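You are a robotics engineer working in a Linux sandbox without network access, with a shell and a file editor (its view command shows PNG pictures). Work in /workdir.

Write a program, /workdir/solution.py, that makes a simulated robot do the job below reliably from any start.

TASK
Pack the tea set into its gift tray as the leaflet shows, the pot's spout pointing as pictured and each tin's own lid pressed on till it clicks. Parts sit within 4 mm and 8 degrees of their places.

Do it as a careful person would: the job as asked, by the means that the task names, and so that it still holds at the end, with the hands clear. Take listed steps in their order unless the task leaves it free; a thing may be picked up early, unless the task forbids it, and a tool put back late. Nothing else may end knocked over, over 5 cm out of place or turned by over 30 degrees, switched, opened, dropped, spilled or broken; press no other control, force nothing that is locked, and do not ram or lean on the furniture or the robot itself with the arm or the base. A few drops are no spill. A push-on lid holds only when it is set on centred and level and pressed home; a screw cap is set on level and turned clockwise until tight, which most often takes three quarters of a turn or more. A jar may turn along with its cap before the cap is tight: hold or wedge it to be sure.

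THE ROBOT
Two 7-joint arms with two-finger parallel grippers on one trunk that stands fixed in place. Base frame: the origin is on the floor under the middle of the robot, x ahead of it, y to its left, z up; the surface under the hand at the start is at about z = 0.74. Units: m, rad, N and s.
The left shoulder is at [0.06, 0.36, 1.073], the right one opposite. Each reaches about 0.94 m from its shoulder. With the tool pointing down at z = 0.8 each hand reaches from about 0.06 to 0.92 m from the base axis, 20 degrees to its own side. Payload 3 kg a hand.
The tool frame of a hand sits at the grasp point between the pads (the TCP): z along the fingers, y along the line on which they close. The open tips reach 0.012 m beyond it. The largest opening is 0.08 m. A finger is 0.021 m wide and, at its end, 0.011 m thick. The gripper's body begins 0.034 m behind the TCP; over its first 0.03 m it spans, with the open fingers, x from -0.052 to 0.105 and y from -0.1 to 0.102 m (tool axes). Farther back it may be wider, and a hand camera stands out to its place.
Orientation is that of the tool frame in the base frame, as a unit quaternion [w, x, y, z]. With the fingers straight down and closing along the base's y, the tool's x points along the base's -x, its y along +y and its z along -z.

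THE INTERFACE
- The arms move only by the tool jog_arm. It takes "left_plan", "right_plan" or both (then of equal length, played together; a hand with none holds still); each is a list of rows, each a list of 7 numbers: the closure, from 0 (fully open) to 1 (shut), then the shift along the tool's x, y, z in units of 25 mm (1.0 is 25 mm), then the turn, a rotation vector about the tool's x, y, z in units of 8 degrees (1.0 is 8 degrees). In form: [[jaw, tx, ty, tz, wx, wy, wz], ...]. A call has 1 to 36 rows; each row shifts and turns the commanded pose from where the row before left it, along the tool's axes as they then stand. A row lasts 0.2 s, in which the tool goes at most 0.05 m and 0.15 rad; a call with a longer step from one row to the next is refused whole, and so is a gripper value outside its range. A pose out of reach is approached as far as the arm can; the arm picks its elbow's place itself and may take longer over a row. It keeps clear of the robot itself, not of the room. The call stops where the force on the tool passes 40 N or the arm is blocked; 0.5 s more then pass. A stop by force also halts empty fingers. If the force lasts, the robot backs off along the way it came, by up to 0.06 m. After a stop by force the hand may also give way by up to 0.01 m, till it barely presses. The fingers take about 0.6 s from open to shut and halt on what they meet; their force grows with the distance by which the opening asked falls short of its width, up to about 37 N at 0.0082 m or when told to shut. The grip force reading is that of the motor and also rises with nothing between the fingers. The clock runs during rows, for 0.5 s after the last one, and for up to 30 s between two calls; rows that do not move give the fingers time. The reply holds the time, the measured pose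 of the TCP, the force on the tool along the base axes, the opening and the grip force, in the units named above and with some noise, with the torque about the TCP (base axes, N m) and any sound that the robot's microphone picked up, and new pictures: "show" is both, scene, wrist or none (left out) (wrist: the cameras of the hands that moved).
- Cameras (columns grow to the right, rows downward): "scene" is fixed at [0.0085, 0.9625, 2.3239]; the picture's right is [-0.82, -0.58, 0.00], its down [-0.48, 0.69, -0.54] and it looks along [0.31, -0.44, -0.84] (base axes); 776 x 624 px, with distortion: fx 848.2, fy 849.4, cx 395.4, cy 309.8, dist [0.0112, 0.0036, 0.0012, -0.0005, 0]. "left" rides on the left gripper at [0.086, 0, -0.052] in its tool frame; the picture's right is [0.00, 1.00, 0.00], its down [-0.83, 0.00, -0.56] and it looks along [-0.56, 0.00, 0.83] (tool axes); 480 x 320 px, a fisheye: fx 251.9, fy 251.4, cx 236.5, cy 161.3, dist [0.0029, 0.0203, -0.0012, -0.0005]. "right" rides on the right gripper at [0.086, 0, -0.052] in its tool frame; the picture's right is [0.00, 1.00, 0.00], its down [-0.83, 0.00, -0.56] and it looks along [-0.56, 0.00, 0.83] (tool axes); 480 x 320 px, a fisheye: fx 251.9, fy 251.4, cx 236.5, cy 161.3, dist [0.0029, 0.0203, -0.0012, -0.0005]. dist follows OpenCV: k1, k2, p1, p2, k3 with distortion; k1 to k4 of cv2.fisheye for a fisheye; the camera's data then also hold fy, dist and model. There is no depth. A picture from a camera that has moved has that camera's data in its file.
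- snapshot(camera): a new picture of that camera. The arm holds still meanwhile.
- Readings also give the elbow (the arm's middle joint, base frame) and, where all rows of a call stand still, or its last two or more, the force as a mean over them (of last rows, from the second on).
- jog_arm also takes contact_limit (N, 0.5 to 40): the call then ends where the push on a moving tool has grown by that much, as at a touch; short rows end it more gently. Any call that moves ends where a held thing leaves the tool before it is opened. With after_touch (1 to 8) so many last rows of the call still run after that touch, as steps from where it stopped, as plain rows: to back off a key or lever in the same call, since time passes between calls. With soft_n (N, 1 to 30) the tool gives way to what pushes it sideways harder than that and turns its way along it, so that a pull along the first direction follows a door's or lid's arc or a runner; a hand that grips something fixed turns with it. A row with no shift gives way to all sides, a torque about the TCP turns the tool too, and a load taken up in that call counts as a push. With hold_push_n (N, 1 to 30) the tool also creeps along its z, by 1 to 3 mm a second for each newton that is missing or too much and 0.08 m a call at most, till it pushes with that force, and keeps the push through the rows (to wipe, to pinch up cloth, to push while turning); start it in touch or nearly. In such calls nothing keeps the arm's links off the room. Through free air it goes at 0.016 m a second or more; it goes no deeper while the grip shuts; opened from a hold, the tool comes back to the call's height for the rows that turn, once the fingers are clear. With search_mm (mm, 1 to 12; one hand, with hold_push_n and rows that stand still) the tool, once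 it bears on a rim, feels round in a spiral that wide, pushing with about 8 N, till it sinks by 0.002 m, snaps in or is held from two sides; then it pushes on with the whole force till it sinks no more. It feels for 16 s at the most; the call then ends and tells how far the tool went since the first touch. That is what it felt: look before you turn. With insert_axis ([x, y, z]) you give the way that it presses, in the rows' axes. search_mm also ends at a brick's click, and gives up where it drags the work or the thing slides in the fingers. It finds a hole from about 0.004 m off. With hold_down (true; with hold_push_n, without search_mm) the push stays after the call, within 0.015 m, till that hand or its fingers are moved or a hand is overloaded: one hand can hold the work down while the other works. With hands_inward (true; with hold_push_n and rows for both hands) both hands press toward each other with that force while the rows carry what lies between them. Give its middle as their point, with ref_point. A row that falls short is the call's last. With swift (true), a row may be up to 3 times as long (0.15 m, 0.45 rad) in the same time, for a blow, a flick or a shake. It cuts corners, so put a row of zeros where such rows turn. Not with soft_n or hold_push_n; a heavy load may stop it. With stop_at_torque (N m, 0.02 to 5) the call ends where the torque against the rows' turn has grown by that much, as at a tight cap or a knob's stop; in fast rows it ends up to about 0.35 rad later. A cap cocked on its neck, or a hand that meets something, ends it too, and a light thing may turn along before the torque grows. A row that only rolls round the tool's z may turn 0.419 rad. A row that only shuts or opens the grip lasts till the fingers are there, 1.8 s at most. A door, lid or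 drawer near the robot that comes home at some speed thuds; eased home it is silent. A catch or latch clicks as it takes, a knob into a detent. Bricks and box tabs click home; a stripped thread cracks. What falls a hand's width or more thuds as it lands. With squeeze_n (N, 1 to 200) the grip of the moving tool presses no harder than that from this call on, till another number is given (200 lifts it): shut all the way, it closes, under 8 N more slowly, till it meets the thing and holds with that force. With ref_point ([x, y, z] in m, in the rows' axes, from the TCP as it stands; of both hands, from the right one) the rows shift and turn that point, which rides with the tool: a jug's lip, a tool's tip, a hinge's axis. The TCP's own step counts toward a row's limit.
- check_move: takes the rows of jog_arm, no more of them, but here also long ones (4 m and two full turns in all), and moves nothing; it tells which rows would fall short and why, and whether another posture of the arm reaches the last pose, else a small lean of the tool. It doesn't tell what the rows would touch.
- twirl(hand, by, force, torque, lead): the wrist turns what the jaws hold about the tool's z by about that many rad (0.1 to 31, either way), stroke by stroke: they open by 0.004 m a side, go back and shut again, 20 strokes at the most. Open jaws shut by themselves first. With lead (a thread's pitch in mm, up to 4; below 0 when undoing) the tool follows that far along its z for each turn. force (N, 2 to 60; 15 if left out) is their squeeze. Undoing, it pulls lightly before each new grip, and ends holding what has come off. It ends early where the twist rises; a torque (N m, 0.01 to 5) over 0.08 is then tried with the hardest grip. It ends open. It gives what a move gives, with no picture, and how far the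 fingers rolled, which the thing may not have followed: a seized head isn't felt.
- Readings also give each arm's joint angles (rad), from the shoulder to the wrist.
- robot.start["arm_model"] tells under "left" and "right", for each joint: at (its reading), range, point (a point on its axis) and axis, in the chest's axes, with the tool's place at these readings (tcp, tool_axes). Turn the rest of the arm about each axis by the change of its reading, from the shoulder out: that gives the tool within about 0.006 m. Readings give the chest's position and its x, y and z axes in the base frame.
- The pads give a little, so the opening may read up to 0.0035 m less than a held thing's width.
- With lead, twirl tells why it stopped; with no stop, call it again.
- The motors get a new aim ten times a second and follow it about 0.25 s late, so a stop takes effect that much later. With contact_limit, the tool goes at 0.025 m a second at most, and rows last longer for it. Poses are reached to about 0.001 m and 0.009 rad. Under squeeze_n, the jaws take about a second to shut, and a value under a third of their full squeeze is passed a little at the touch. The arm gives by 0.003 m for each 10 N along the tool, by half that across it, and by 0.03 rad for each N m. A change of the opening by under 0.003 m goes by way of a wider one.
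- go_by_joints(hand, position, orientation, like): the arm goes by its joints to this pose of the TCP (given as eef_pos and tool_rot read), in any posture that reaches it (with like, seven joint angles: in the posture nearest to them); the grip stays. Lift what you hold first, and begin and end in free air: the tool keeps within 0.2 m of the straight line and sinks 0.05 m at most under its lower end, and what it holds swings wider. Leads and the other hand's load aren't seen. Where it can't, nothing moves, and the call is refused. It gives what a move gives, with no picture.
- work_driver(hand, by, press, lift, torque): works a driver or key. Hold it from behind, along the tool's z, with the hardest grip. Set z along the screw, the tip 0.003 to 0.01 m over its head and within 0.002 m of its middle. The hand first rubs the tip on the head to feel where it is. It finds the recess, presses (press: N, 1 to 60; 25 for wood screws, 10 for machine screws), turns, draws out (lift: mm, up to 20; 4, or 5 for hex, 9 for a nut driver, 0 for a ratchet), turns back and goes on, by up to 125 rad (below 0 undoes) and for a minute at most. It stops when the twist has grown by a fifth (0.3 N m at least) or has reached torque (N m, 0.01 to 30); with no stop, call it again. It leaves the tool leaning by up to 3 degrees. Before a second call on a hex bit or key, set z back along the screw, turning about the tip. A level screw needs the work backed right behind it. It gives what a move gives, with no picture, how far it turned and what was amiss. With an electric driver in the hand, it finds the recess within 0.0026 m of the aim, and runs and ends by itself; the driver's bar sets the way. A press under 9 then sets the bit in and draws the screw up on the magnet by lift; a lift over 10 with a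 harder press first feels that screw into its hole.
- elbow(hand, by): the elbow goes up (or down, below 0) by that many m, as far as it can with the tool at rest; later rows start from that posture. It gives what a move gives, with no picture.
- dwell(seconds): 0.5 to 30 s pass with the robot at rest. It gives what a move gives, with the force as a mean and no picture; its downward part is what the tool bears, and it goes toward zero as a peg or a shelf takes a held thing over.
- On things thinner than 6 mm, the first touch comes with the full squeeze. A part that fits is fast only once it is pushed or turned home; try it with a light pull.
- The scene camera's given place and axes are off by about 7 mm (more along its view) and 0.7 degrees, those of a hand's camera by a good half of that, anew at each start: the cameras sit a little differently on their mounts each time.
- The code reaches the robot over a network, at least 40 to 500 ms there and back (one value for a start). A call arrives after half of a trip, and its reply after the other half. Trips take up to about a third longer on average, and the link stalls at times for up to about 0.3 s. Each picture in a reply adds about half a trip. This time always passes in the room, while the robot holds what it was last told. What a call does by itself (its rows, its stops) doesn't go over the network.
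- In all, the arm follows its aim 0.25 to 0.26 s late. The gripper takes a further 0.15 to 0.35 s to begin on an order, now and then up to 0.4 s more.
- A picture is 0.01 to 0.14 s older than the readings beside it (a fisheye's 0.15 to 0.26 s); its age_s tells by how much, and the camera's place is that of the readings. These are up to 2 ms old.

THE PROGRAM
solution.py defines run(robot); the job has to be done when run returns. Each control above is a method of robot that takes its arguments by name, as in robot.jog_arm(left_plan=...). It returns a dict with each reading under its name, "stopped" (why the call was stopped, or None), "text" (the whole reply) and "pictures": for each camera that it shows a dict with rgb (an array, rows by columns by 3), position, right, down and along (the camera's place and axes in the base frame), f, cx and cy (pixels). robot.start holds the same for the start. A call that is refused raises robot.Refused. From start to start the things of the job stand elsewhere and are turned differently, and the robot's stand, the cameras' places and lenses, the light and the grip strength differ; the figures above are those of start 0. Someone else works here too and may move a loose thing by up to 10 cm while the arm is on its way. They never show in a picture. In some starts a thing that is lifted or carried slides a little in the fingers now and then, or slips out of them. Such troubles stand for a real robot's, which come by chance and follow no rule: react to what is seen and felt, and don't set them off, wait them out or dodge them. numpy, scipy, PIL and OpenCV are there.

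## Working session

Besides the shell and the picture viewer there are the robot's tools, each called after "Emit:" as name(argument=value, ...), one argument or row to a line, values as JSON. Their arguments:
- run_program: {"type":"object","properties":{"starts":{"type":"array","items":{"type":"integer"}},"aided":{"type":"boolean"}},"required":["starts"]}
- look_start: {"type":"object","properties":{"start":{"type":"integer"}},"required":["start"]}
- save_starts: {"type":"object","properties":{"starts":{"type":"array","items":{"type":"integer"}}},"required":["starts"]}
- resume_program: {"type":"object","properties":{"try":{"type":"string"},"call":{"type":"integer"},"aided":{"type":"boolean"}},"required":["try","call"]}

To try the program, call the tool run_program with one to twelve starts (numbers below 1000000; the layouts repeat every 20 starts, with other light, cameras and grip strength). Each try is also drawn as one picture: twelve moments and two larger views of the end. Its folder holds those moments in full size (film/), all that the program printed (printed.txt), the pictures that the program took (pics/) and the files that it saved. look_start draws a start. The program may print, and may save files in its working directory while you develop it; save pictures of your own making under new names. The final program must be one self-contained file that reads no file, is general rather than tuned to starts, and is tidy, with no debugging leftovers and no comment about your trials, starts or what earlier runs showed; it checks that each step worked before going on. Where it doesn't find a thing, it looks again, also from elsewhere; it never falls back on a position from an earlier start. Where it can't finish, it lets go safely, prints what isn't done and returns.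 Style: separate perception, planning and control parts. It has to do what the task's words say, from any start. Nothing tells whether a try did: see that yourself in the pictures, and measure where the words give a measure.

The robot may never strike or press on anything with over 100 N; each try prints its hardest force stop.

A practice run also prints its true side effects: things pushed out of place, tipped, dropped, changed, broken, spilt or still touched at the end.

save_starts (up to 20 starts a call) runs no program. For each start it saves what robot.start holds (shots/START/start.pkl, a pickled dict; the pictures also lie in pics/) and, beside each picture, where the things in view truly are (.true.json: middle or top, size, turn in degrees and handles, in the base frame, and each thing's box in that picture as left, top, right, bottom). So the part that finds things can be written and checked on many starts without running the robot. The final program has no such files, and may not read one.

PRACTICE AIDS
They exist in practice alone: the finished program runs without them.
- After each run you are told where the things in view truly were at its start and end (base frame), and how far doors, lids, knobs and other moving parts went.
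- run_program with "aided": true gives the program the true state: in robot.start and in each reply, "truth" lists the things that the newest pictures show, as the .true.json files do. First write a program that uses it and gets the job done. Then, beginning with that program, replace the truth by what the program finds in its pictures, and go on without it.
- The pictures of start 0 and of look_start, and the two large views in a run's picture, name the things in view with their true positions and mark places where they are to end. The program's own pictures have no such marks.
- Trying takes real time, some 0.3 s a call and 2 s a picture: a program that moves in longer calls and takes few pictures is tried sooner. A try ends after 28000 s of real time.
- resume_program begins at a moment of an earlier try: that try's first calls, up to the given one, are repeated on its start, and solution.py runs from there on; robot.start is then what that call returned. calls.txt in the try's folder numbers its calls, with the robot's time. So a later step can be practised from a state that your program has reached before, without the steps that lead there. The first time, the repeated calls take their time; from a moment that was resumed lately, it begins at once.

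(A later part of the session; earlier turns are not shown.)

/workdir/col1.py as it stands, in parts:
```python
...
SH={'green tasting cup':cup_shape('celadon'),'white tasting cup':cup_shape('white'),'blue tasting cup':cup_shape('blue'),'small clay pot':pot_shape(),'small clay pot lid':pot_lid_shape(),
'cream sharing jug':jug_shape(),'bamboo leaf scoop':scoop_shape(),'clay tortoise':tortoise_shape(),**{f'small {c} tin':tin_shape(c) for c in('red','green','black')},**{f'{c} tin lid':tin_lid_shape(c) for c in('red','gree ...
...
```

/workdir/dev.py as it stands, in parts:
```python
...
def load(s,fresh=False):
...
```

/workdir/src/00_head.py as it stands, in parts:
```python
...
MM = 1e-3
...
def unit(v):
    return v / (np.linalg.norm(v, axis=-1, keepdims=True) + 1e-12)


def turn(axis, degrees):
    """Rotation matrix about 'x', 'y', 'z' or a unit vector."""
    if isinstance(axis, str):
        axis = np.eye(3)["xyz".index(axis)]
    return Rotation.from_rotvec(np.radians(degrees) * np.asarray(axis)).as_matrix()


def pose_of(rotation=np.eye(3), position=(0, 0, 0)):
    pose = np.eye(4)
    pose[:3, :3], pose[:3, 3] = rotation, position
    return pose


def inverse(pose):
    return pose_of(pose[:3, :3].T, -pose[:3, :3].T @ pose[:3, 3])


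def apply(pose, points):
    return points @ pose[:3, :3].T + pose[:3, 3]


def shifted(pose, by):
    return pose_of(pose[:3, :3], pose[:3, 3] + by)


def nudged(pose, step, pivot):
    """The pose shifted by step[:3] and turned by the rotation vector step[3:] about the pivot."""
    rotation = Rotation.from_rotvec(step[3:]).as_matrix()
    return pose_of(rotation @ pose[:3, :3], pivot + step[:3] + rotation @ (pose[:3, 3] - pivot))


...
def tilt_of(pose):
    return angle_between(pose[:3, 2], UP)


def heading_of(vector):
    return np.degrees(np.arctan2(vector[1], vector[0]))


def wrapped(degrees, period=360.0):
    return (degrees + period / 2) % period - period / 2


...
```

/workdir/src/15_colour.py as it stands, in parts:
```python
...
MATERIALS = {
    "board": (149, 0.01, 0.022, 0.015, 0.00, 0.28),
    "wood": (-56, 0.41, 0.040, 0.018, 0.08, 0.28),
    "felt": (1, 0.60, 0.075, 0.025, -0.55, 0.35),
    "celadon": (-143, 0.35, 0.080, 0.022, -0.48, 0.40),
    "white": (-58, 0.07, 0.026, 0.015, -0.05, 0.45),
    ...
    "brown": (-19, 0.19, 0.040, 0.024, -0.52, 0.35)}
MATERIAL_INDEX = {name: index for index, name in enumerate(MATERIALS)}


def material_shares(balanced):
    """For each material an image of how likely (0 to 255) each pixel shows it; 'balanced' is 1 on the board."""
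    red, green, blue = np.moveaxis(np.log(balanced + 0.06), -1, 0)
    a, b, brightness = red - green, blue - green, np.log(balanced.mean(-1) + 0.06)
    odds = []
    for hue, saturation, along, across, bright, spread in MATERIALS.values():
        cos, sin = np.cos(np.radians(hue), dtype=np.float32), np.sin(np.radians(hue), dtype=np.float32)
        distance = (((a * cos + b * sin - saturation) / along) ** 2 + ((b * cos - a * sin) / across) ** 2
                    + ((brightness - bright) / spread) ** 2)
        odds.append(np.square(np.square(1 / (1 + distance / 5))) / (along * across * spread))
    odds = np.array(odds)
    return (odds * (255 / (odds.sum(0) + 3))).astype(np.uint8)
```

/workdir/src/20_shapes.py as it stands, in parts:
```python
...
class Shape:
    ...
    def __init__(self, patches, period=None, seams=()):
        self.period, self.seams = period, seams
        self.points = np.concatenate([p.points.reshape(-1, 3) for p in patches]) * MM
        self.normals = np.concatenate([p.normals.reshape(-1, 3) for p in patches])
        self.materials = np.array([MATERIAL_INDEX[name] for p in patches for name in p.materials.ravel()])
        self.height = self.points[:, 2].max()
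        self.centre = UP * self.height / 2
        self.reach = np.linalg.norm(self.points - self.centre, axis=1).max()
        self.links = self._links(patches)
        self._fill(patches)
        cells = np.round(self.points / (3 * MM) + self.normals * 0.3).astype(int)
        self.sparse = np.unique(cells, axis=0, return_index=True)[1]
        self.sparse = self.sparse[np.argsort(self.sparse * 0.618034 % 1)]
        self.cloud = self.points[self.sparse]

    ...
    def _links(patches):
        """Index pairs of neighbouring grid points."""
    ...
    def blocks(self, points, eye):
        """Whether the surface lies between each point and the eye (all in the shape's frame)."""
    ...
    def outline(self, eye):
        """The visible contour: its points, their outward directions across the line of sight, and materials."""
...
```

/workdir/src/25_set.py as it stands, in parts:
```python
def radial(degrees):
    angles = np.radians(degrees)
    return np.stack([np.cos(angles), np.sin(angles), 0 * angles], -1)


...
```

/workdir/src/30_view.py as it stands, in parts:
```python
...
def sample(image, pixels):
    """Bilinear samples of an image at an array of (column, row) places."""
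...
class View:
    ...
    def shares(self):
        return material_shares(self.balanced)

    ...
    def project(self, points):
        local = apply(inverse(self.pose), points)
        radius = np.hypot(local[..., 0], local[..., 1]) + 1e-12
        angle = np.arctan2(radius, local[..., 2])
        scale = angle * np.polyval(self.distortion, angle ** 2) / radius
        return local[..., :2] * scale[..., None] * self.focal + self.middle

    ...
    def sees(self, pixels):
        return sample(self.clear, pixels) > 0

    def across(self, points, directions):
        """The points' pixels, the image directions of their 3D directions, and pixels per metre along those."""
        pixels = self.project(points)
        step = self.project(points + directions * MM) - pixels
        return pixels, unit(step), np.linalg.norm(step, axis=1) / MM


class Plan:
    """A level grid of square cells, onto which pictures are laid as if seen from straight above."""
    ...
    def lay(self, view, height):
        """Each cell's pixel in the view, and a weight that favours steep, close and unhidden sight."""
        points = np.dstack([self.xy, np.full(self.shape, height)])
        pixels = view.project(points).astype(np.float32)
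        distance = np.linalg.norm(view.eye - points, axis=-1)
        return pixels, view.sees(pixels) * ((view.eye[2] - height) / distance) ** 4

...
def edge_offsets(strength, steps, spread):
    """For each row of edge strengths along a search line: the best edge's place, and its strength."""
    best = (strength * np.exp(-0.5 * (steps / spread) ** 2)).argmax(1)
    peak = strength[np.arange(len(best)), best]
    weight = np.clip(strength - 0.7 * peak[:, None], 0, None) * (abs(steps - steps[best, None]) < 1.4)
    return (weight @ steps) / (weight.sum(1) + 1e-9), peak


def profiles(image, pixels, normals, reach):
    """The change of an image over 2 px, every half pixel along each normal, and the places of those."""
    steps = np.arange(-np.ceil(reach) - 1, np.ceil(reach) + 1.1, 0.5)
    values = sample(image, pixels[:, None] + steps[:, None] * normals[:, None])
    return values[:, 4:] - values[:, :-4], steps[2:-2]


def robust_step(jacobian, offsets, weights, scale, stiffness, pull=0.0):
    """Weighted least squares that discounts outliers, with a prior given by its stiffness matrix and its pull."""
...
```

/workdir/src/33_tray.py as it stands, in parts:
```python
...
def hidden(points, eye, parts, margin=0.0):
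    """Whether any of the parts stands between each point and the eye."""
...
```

View /workdir/v/m.png

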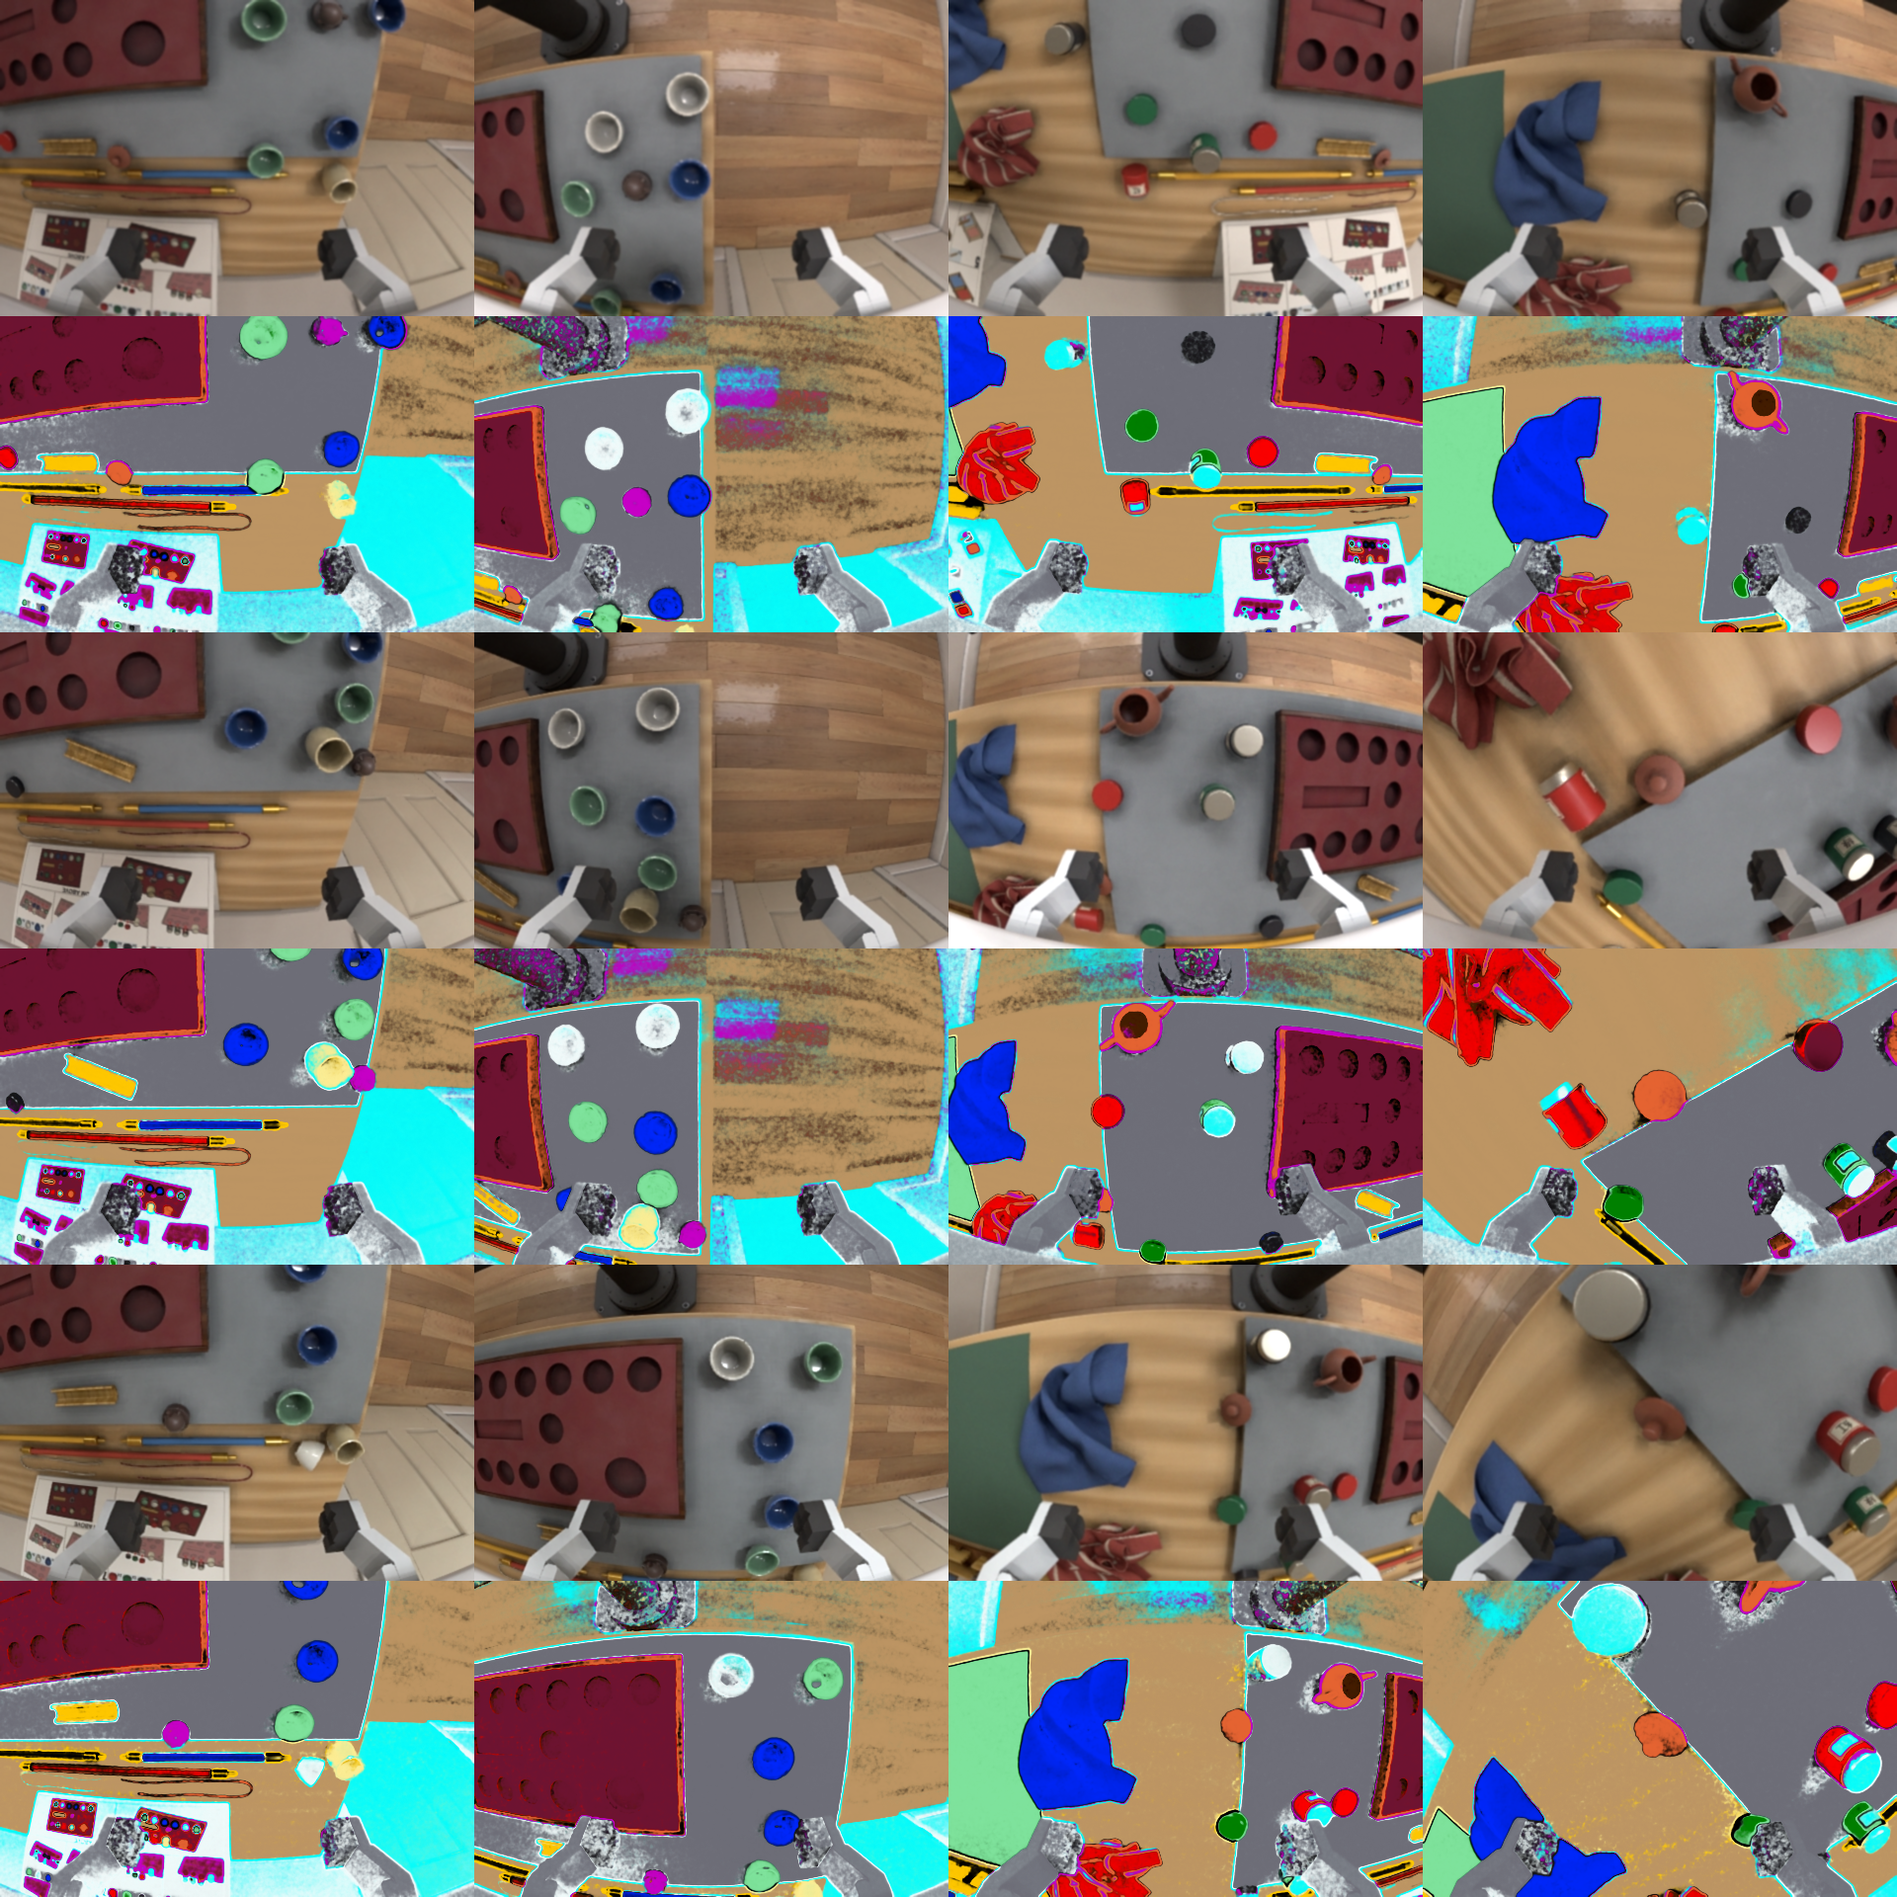

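```bash
cd /workdir; python - <<'E'
s=open('src/15_colour.py').read()
s=s.replace('''MATERIAL_INDEX = {name: index for index, name in enumerate(MATERIALS)}
''','''MATERIAL_INDEX = {name: index for index, name in enumerate(MATERIALS)}
LOOK_ALIKES = [  # in glare or shade, the first may pass for the second; how much that counts
    ("steel", "white", 0.7), ("white", "steel", 0.5), ("cream", "steel", 0.3), ("green", "celadon", 0.3),
    ("red", "felt", 0.25), ("red", "hollow", 0.7), ("hollow", "clay", 0.6), ("hollow", "red", 0.6),
    ("clay", "hollow", 0.7), ("black", "brown", 0.3)]
''')
s=s.replace('''    odds = np.array(odds)
    return (odds * (255 / (odds.sum(0) + 3))).astype(np.uint8)''','''    shares, total = np.array(odds), sum(odds) + 3
    for material, alike, weight in LOOK_ALIKES:
        shares[MATERIAL_INDEX[material]] += weight * odds[MATERIAL_INDEX[alike]]
    return (shares * (255 / total)).astype(np.uint8)''')
open('src/15_colour.py','w').write(s)
E
cat > src/35_fit.py <<'E'


# ======================================================================================
# Perception: the pose of one part
# ======================================================================================

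@dataclass(eq=False)
class Solid:
    """A shape at a pose."""
    shape: Shape
    pose: np.ndarray = None
    score: float = 0.0

    @property
    def middle(self):
        return apply(self.pose, self.shape.centre)

    @property
    def cloud(self):
        return apply(self.pose, self.shape.cloud)


def placed(shape, rotation, middle):
    return pose_of(rotation, middle - rotation @ shape.centre)


def best_views(views, point, count):
    """The views that show the surroundings of a point most closely, steeply and wholly."""
    ring = point + 0.018 * radial(np.arange(0, 360, 45))
    merits = [view.sees(view.project(ring)).mean() ** 2 * max(unit(view.eye - point)[2], 0)
              / np.linalg.norm(view.eye - point) for view in views]
    return [views[i] for i in np.argsort(merits)[::-1][:count] if merits[i] > 0.4]


class Contour:
    """A shape's contour in one view, with the edges that the picture shows within reach (m) of it."""

    def __init__(self, shape, pose, view, reach, others=()):
        points, directions, materials = shape.outline(apply(inverse(pose), view.eye))
        points, directions = apply(pose, points), directions @ pose[:3, :3].T
        pixels, normals, scale = view.across(points, directions)
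        seen = view.sees(pixels) & view.sees(pixels + 3 * normals) & ~hidden(points, view.eye, others)
        self.visible = seen.mean() if len(seen) else 0.0
        seen = np.flatnonzero(seen)[::1 + seen.sum() // 160]
        self.points, self.directions, self.scale = points[seen], directions[seen], scale[seen]
        self.pixels, self.normals, self.materials = pixels[seen], normals[seen], materials[seen]
        self.reach = max(2.0, reach * view.focal[0] / np.linalg.norm(view.eye - apply(pose, shape.centre)))
        self.offsets, self.strength = self._edges(view) if len(seen) else (np.zeros(0), np.zeros(0))

    def _edges(self, view):
        change, steps = profiles(view.balanced, self.pixels, self.normals, self.reach)
        grey = change.mean(-1)
        contrast = np.sqrt(grey ** 2 + 4 * ((change - grey[..., None]) ** 2).sum(-1))
        contrast = contrast / (sample(view.balanced, self.pixels).mean(-1, keepdims=True) + 0.25)
        line = self.pixels[:, None] + np.arange(steps[0] - 2.5, steps[-1] + 2.6, 0.5)[:, None] * self.normals[:, None]
        share = view.share(self.materials, line)
        belonging = ndimage.uniform_filter1d(0.25 + share[:, :-10] * (1 - 0.5 * share[:, 10:]), 7, axis=1)
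        return edge_offsets(contrast / (contrast + 0.4) * belonging, steps, self.reach)


def spread(shift, tilt, spin, axes=np.eye(3)):
    """The stiffness of a prior with those spreads: shifts (mm) along the axes, degrees about x and y, and about z."""
    deviations = np.r_[np.broadcast_to(shift, 3) * MM, np.radians(np.r_[np.broadcast_to(tilt, 2), spin])]
    frame = np.kron(np.eye(2), axes)
    return frame @ np.diag(deviations ** -2.0) @ frame.T


FREE = spread(30, 60, 60)


def fit_shape(shape, pose, views, reaches, prior=FREE, others=(), expected=None):
    """Moves a shape till its contours lie on the pictures' edges; the prior ties it to the expected pose."""
    expected = pose if expected is None else expected
    for reach in reaches:
        pivot = apply(pose, shape.centre)
        contours = [Contour(shape, pose, view, reach * MM, others) for view in views]
        rows = np.concatenate([c.scale[:, None] * np.c_[c.directions, np.cross(c.points - pivot, c.directions)]
                               for c in contours])
        offsets = np.concatenate([c.offsets for c in contours])
        weights = np.concatenate([c.strength * 150 * c.visible / max(len(c.strength), 1) for c in contours])
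        tolerance = np.concatenate([np.full(len(c.offsets), c.reach / 3.5) for c in contours])
        back = np.r_[apply(expected, shape.centre) - pivot,
                     Rotation.from_matrix(expected[:3, :3] @ pose[:3, :3].T).as_rotvec()]
        damping = spread(reach, 4 * reach, 4 * reach)
        pose = nudged(pose, robust_step(rows, offsets, weights, tolerance, prior + damping, prior @ back), pivot)
    return pose


def fringe(shape, pose, view):
    """Points just outside a shape's silhouette, and the material inside each."""
    eye = apply(inverse(pose), view.eye)
    points, directions, materials = shape.outline(eye)
    points = (points + 4 * MM * directions)[::3]
    outside = ~shape.blocks(points + 2 * shape.reach * unit(points - eye), eye)
    return apply(pose, points[outside]), materials[::3][outside]


def agreement(shape, pose, views, others=()):
    """How well the views bear a pose out (0 to 1): edges on its contour, its colours inside and not outside."""
    sums = np.zeros(4)
    for view in views:
        contour = Contour(shape, pose, view, 2 * MM, others)
        if contour.visible < 0.15:
            continue
        edges = np.minimum(contour.strength / 0.2, 1) * np.exp(-0.5 * (contour.offsets / (0.6 * contour.reach)) ** 2)
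        face, materials = shape.face(apply(inverse(pose), view.eye))
        colours = []
        for points, materials in ((apply(pose, face), materials), fringe(shape, pose, view)):
            pixels = view.project(points)
            seen = view.sees(pixels) & ~hidden(points, view.eye, others)
            colours.append(view.share(materials[seen], pixels[seen]).sum() / max(seen.sum(), 1))
        sums += contour.visible * np.array([edges.mean(), *colours, 1])
    edges, inside, outside = sums[:3] / max(sums[3], 0.4)
    return edges * np.sqrt(inside * max(1 - outside, 0))


def slide(shape, pose, views, span):
    """Slides a pose over the ground to where the shape's colours fill it best; also returns how well they do."""
    steps = np.arange(-span, span + MM, 3 * MM)
    shifts = np.stack(np.meshgrid(steps, steps, 0), -1).reshape(-1, 3)
    total, weight = 0, 0.3
    for view in views:
        face, materials = shape.face(apply(inverse(pose), view.eye), 70)
        middle = apply(pose, shape.centre)
        moves = view.project(middle + shifts) - view.project(middle)
        for sign, (points, materials) in ((1, (apply(pose, face), materials)), (-0.8, fringe(shape, pose, view))):
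            pixels = view.project(points)[:, None] + moves
            seen = view.sees(pixels) / max(len(points), 1)
            total = total + sign * (view.share(materials, pixels) * seen).sum(0)
            weight = weight + 0.5 * seen.sum(0)
    merit = total / weight
    return shifted(pose, shifts[merit.argmax()]), merit.max()


def spun(pose, degrees):
    return pose @ pose_of(turn("z", degrees))


def best_spin(shape, pose, views, others=(), step=10):
    """The pose turned about the shape's own axis to where its spout, lip, head or labels match."""
    angles = np.arange(0, shape.period, step)
    return spun(pose, angles[np.argmax([agreement(shape, spun(pose, angle), views, others) for angle in angles])])


def tipped_attitudes(shape):
    """The rotations at which a part may lie if it does not stand upright."""
    if shape.long:
        return [turn("z", heading) @ turn("x", roll) for heading in range(0, 360, 15) for roll in (65, 180)]
    rings = ((28, 6), (60, 10), (90, 12), (120, 8), (180, 1))
    return [turn(radial(np.array(360 * i / count)), tilt) for tilt, count in rings for i in range(count)]


def resolve(shape, place, views, ground, others=(), tipped=False, span=15 * MM):
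    """The best pose of a part that rests near a place, upright or else tipped, as a Solid with its score."""
    if tipped:
        rotations = tipped_attitudes(shape)
    else:
        rotations = [turn("z", heading) for heading in range(0, 180 if shape.long else 1, 15)]
    trials = []
    for rotation in rotations:
        middle = np.r_[place[:2], ground - ((shape.cloud - shape.centre) @ rotation[2]).min()]
        trials.append(slide(shape, placed(shape, rotation, middle), views[:3], span))
    trials.sort(key=lambda trial: -trial[1])
    prior = spread((30, 30, 8), 25 if tipped else 12, 60)
    fits = []
    for pose, merit in trials[:4 if tipped else 1]:
        if merit > 0.15:
            pose = fit_shape(shape, pose, views, (6, 4, 3, 2), prior, others)
            fits.append(Solid(shape, pose, agreement(shape, pose, views, others)))
    best = max(fits, key=lambda fit: fit.score, default=Solid(shape))
    if best.score > 0.25:
        if shape.period and not shape.long:
            best.pose = best_spin(shape, best.pose, views, others, step=15)
        best.pose = fit_shape(shape, best.pose, views, (3, 2, 2), others=others)
        best.score = agreement(shape, best.pose, views, others)
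    return best


def colour_map(plan, views, height):
    """For each cell of a plan, how likely it holds each material, and how well it was seen."""
    total, weights = np.zeros((len(MATERIALS), *plan.shape), np.float32), np.zeros(plan.shape, np.float32)
    for view in views:
        pixels, weight = plan.lay(view, height)
        weights += weight
        for layer, share in zip(total, view.shares):
            layer += cv2.remap(share, pixels, None, cv2.INTER_LINEAR) * weight
    return total / (255 * weights + 5), weights


def likely_places(shape, plan, colours, count):
    """The places at which a shape's colours gather into a spot of about its size, the likeliest first."""
    own = np.unique(shape.materials)
    layer = np.minimum(colours[own].sum(0), 1)
    near, wide = (cv2.GaussianBlur(layer, (0, 0), sigma / plan.cell) for sigma in (0.009, 0.022))
    merit = near - wide
    for material in own:
        merit = merit * np.clip(0.2 + cv2.GaussianBlur(colours[material], (0, 0), 0.012 / plan.cell) * 8, 0, 1)
    peaks = (merit == ndimage.maximum_filter(merit, int(0.035 / plan.cell))) & (merit > 0.04)
    return plan.xy[peaks][np.argsort(-merit[peaks])[:count]]
E
python - <<'E'
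s=open('/workdir/src/20_shapes.py').read()
s=s.replace("        self.links = self._links(patches)\n","        self.long = self.reach > 3 * self.height\n        self.links = self._links(patches)\n")
open('/workdir/src/20_shapes.py','w').write(s)
E
cat > ev1.py <<'E'
from col1 import *
def draw(v,solids,scale=2):
    im=np.clip(cv2.resize(v.balanced*120,None,fx=scale,fy=scale,interpolation=cv2.INTER_CUBIC),0,255).astype(np.uint8)
    for s in solids:
        if s.pose is None: continue
        p=s.shape.outline(apply(inverse(s.pose),v.eye))[0]
        for a in (v.project(apply(s.pose,p))+.5)*scale-.5: cv2.circle(im,tuple(int(round(x)) for x in a),0,(0,255,255),-1)
    return im
def crop(v,solids,point,half=.05,size=240):
    c=v.project(point); r=half*v.focal[0]/np.linalg.norm(v.eye-point); k=size/2/r
    M=np.array([[k,0,size/2-k*c[0]],[0,k,size/2-k*c[1]]])
    im=np.clip(cv2.warpAffine(v.balanced*130,M,(size,size),flags=cv2.INTER_CUBIC),0,255).astype(np.uint8)
    for s in solids:
        if s.pose is None: continue
        p=s.shape.outline(apply(inverse(s.pose),v.eye))[0]
        for a in v.project(apply(s.pose,p))@M[:,:2].T+M[:,2]: cv2.circle(im,tuple(int(round(x)) for x in a),0,(0,255,255),-1)
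    return im
if __name__=='__main__':
  for s in map(int,sys.argv[1:]):
    V,cams,tray,q,T,d=load(s); V=[v for v in V if v.tag in('first','cal','survey')]
    t0=time.time(); plan=Plan(tray[:3,3]+[.1,0,0],np.array([.36,.66]),3*MM); col,w=colour_map(plan,V,.768); print('start',s,'map %.1fs'%(time.time()-t0))
    for name,sh in SH.items():
        t0=time.time(); out=[]
        for p in likely_places(sh,plan,col,6):
            W=best_views(V,np.r_[p,.765],4)
            if not W: continue
            f=resolve(sh,p,W,.749); tt=[t for t in T if t['name']==name and np.linalg.norm(np.array(t['centre'][:2])-p)<.03]
            g=resolve(sh,p,W,.749,tipped=True) if (tt and tt[0].get('tilt',0)>3) else None
            o='%.2f'%f.score+('/%.2f'%g.score if g else '')
            if tt:
                b=g if g and g.score>f.score else f
                o+='*' if b.pose is None else '*(e%.0f t%.0f/%d%s)'%(np.linalg.norm(b.middle-tt[0]['centre'])/MM,tilt_of(b.pose),tt[0].get('tilt',0),' y%.0f'%wrapped(heading_of(b.pose[:3,0])-tt[0]['yaw'],sh.period) if sh.period else '')
            out.append(o)
        print('  %-20s'%name,' '.join(out),'%.1fs'%(time.time()-t0))
E
export OMP_NUM_THREADS=1 OPENBLAS_NUM_THREADS=1; python ev1.py 0 14
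```

```text
start 0 map 1.7s
  green tasting cup    0.69*(e2 t5/0) 0.75*(e1 t1/0) 0.00 0.00 0.2s
  white tasting cup    0.67*(e2 t1/0) 0.69*(e2 t1/0) 0.20 0.28 0.32 0.23 0.8s
  blue tasting cup     0.79*(e2 t1/0) 0.76*(e2 t4/0) 0.38 0.40 0.30 0.17 1.0s
  small clay pot       0.16 0.82*(e2 t2/0 y1) 0.00 0.00 0.00 0.00 1.4s
  small clay pot lid   0.81*(e2 t2/0) 0.30 0.40 0.32 0.25 0.28 0.5s
  cream sharing jug    0.47*(e2 t2/0 y-173) 0.50*(e1 t3/0 y54) 0.00 0.20 0.00 0.00 1.6s
  bamboo leaf scoop    0.51 0.49*(e10 t5/0 y1) 0.13 0.00 0.27 0.31 1.3s
  clay tortoise        0.64*(e2 t2/0 y0) 0.33 0.31 0.00 0.25 0.00 2.5s
  small red tin        0.29/0.48*(e2 t79/90 y-0) 0.37 0.49 0.20 0.00 0.00 3.2s
  small green tin      0.60*(e4 t0/0 y6) 0.29 0.49 0.11 0.34 0.00 2.4s
  small black tin      0.56*(e2 t3/0 y-2) 0.00 0.00 0.39 0.38 0.00 1.7s
  red tin lid          0.89*(e3 t6/0) 0.65 0.65 0.33 0.51 0.60 0.7s
  green tin lid        0.91*(e3 t1/0) 0.49 0.37 0.00 0.4s
  black tin lid        0.79 0.49 0.00 0.00 0.00 0.00 0.3s
start 14 map 2.2s
  green tasting cup    0.77*(e2 t1/0) 0.81*(e4 t2/0) 0.32 0.00 0.00 0.00 0.6s
  white tasting cup    0.55/0.73*(e3 t56/65) 0.67*(e4 t3/0) 0.22 0.45 0.32 0.22 1.5s
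  blue tasting cup     0.82*(e2 t3/0) 0.83*(e2 t2/0) 0.38 0.44 0.27 0.15 0.6s
  small clay pot       0.08 0.76*(e2 t1/0 y0) 0.76*(e2 t1/0 y0) 0.00 0.00 0.00 1.7s
  small clay pot lid   0.60/0.77*(e2 t31/35) 0.32 0.34 0.20 0.23 0.30 1.1s
  cream sharing jug    0.66*(e1 t2/0 y-72) 0.66*(e1 t2/0 y-88) 0.19 0.00 0.00 0.00 1.8s
  bamboo leaf scoop    0.51*(e18 t3/0 y2) 0.51 0.00 0.28 0.00 0.20 1.4s
  clay tortoise        0.75*(e2 t1/0 y-0) 0.00 0.23 0.00 0.00 0.00 1.0s
  small red tin        0.59*(e1 t2/0 y6) 0.31 0.21 0.00 0.20 0.00 1.5s
  small green tin      0.55*(e1 t2/0 y-2) 0.27 0.00 0.47 0.00 0.33 2.2s
  small black tin      0.16 0.54*(e1 t3/0 y-1) 0.00 0.36 0.48 0.00 1.8s
  red tin lid          0.90*(e3 t3/0) 0.64 0.36 0.49 0.41 0.57 0.9s
  green tin lid        0.81/0.82*(e4 t27/27) 0.00 0.37 0.00 0.37 1.3s
  black tin lid        0.50 0.48 0.00 0.00 0.00 0.00 0.4s
```

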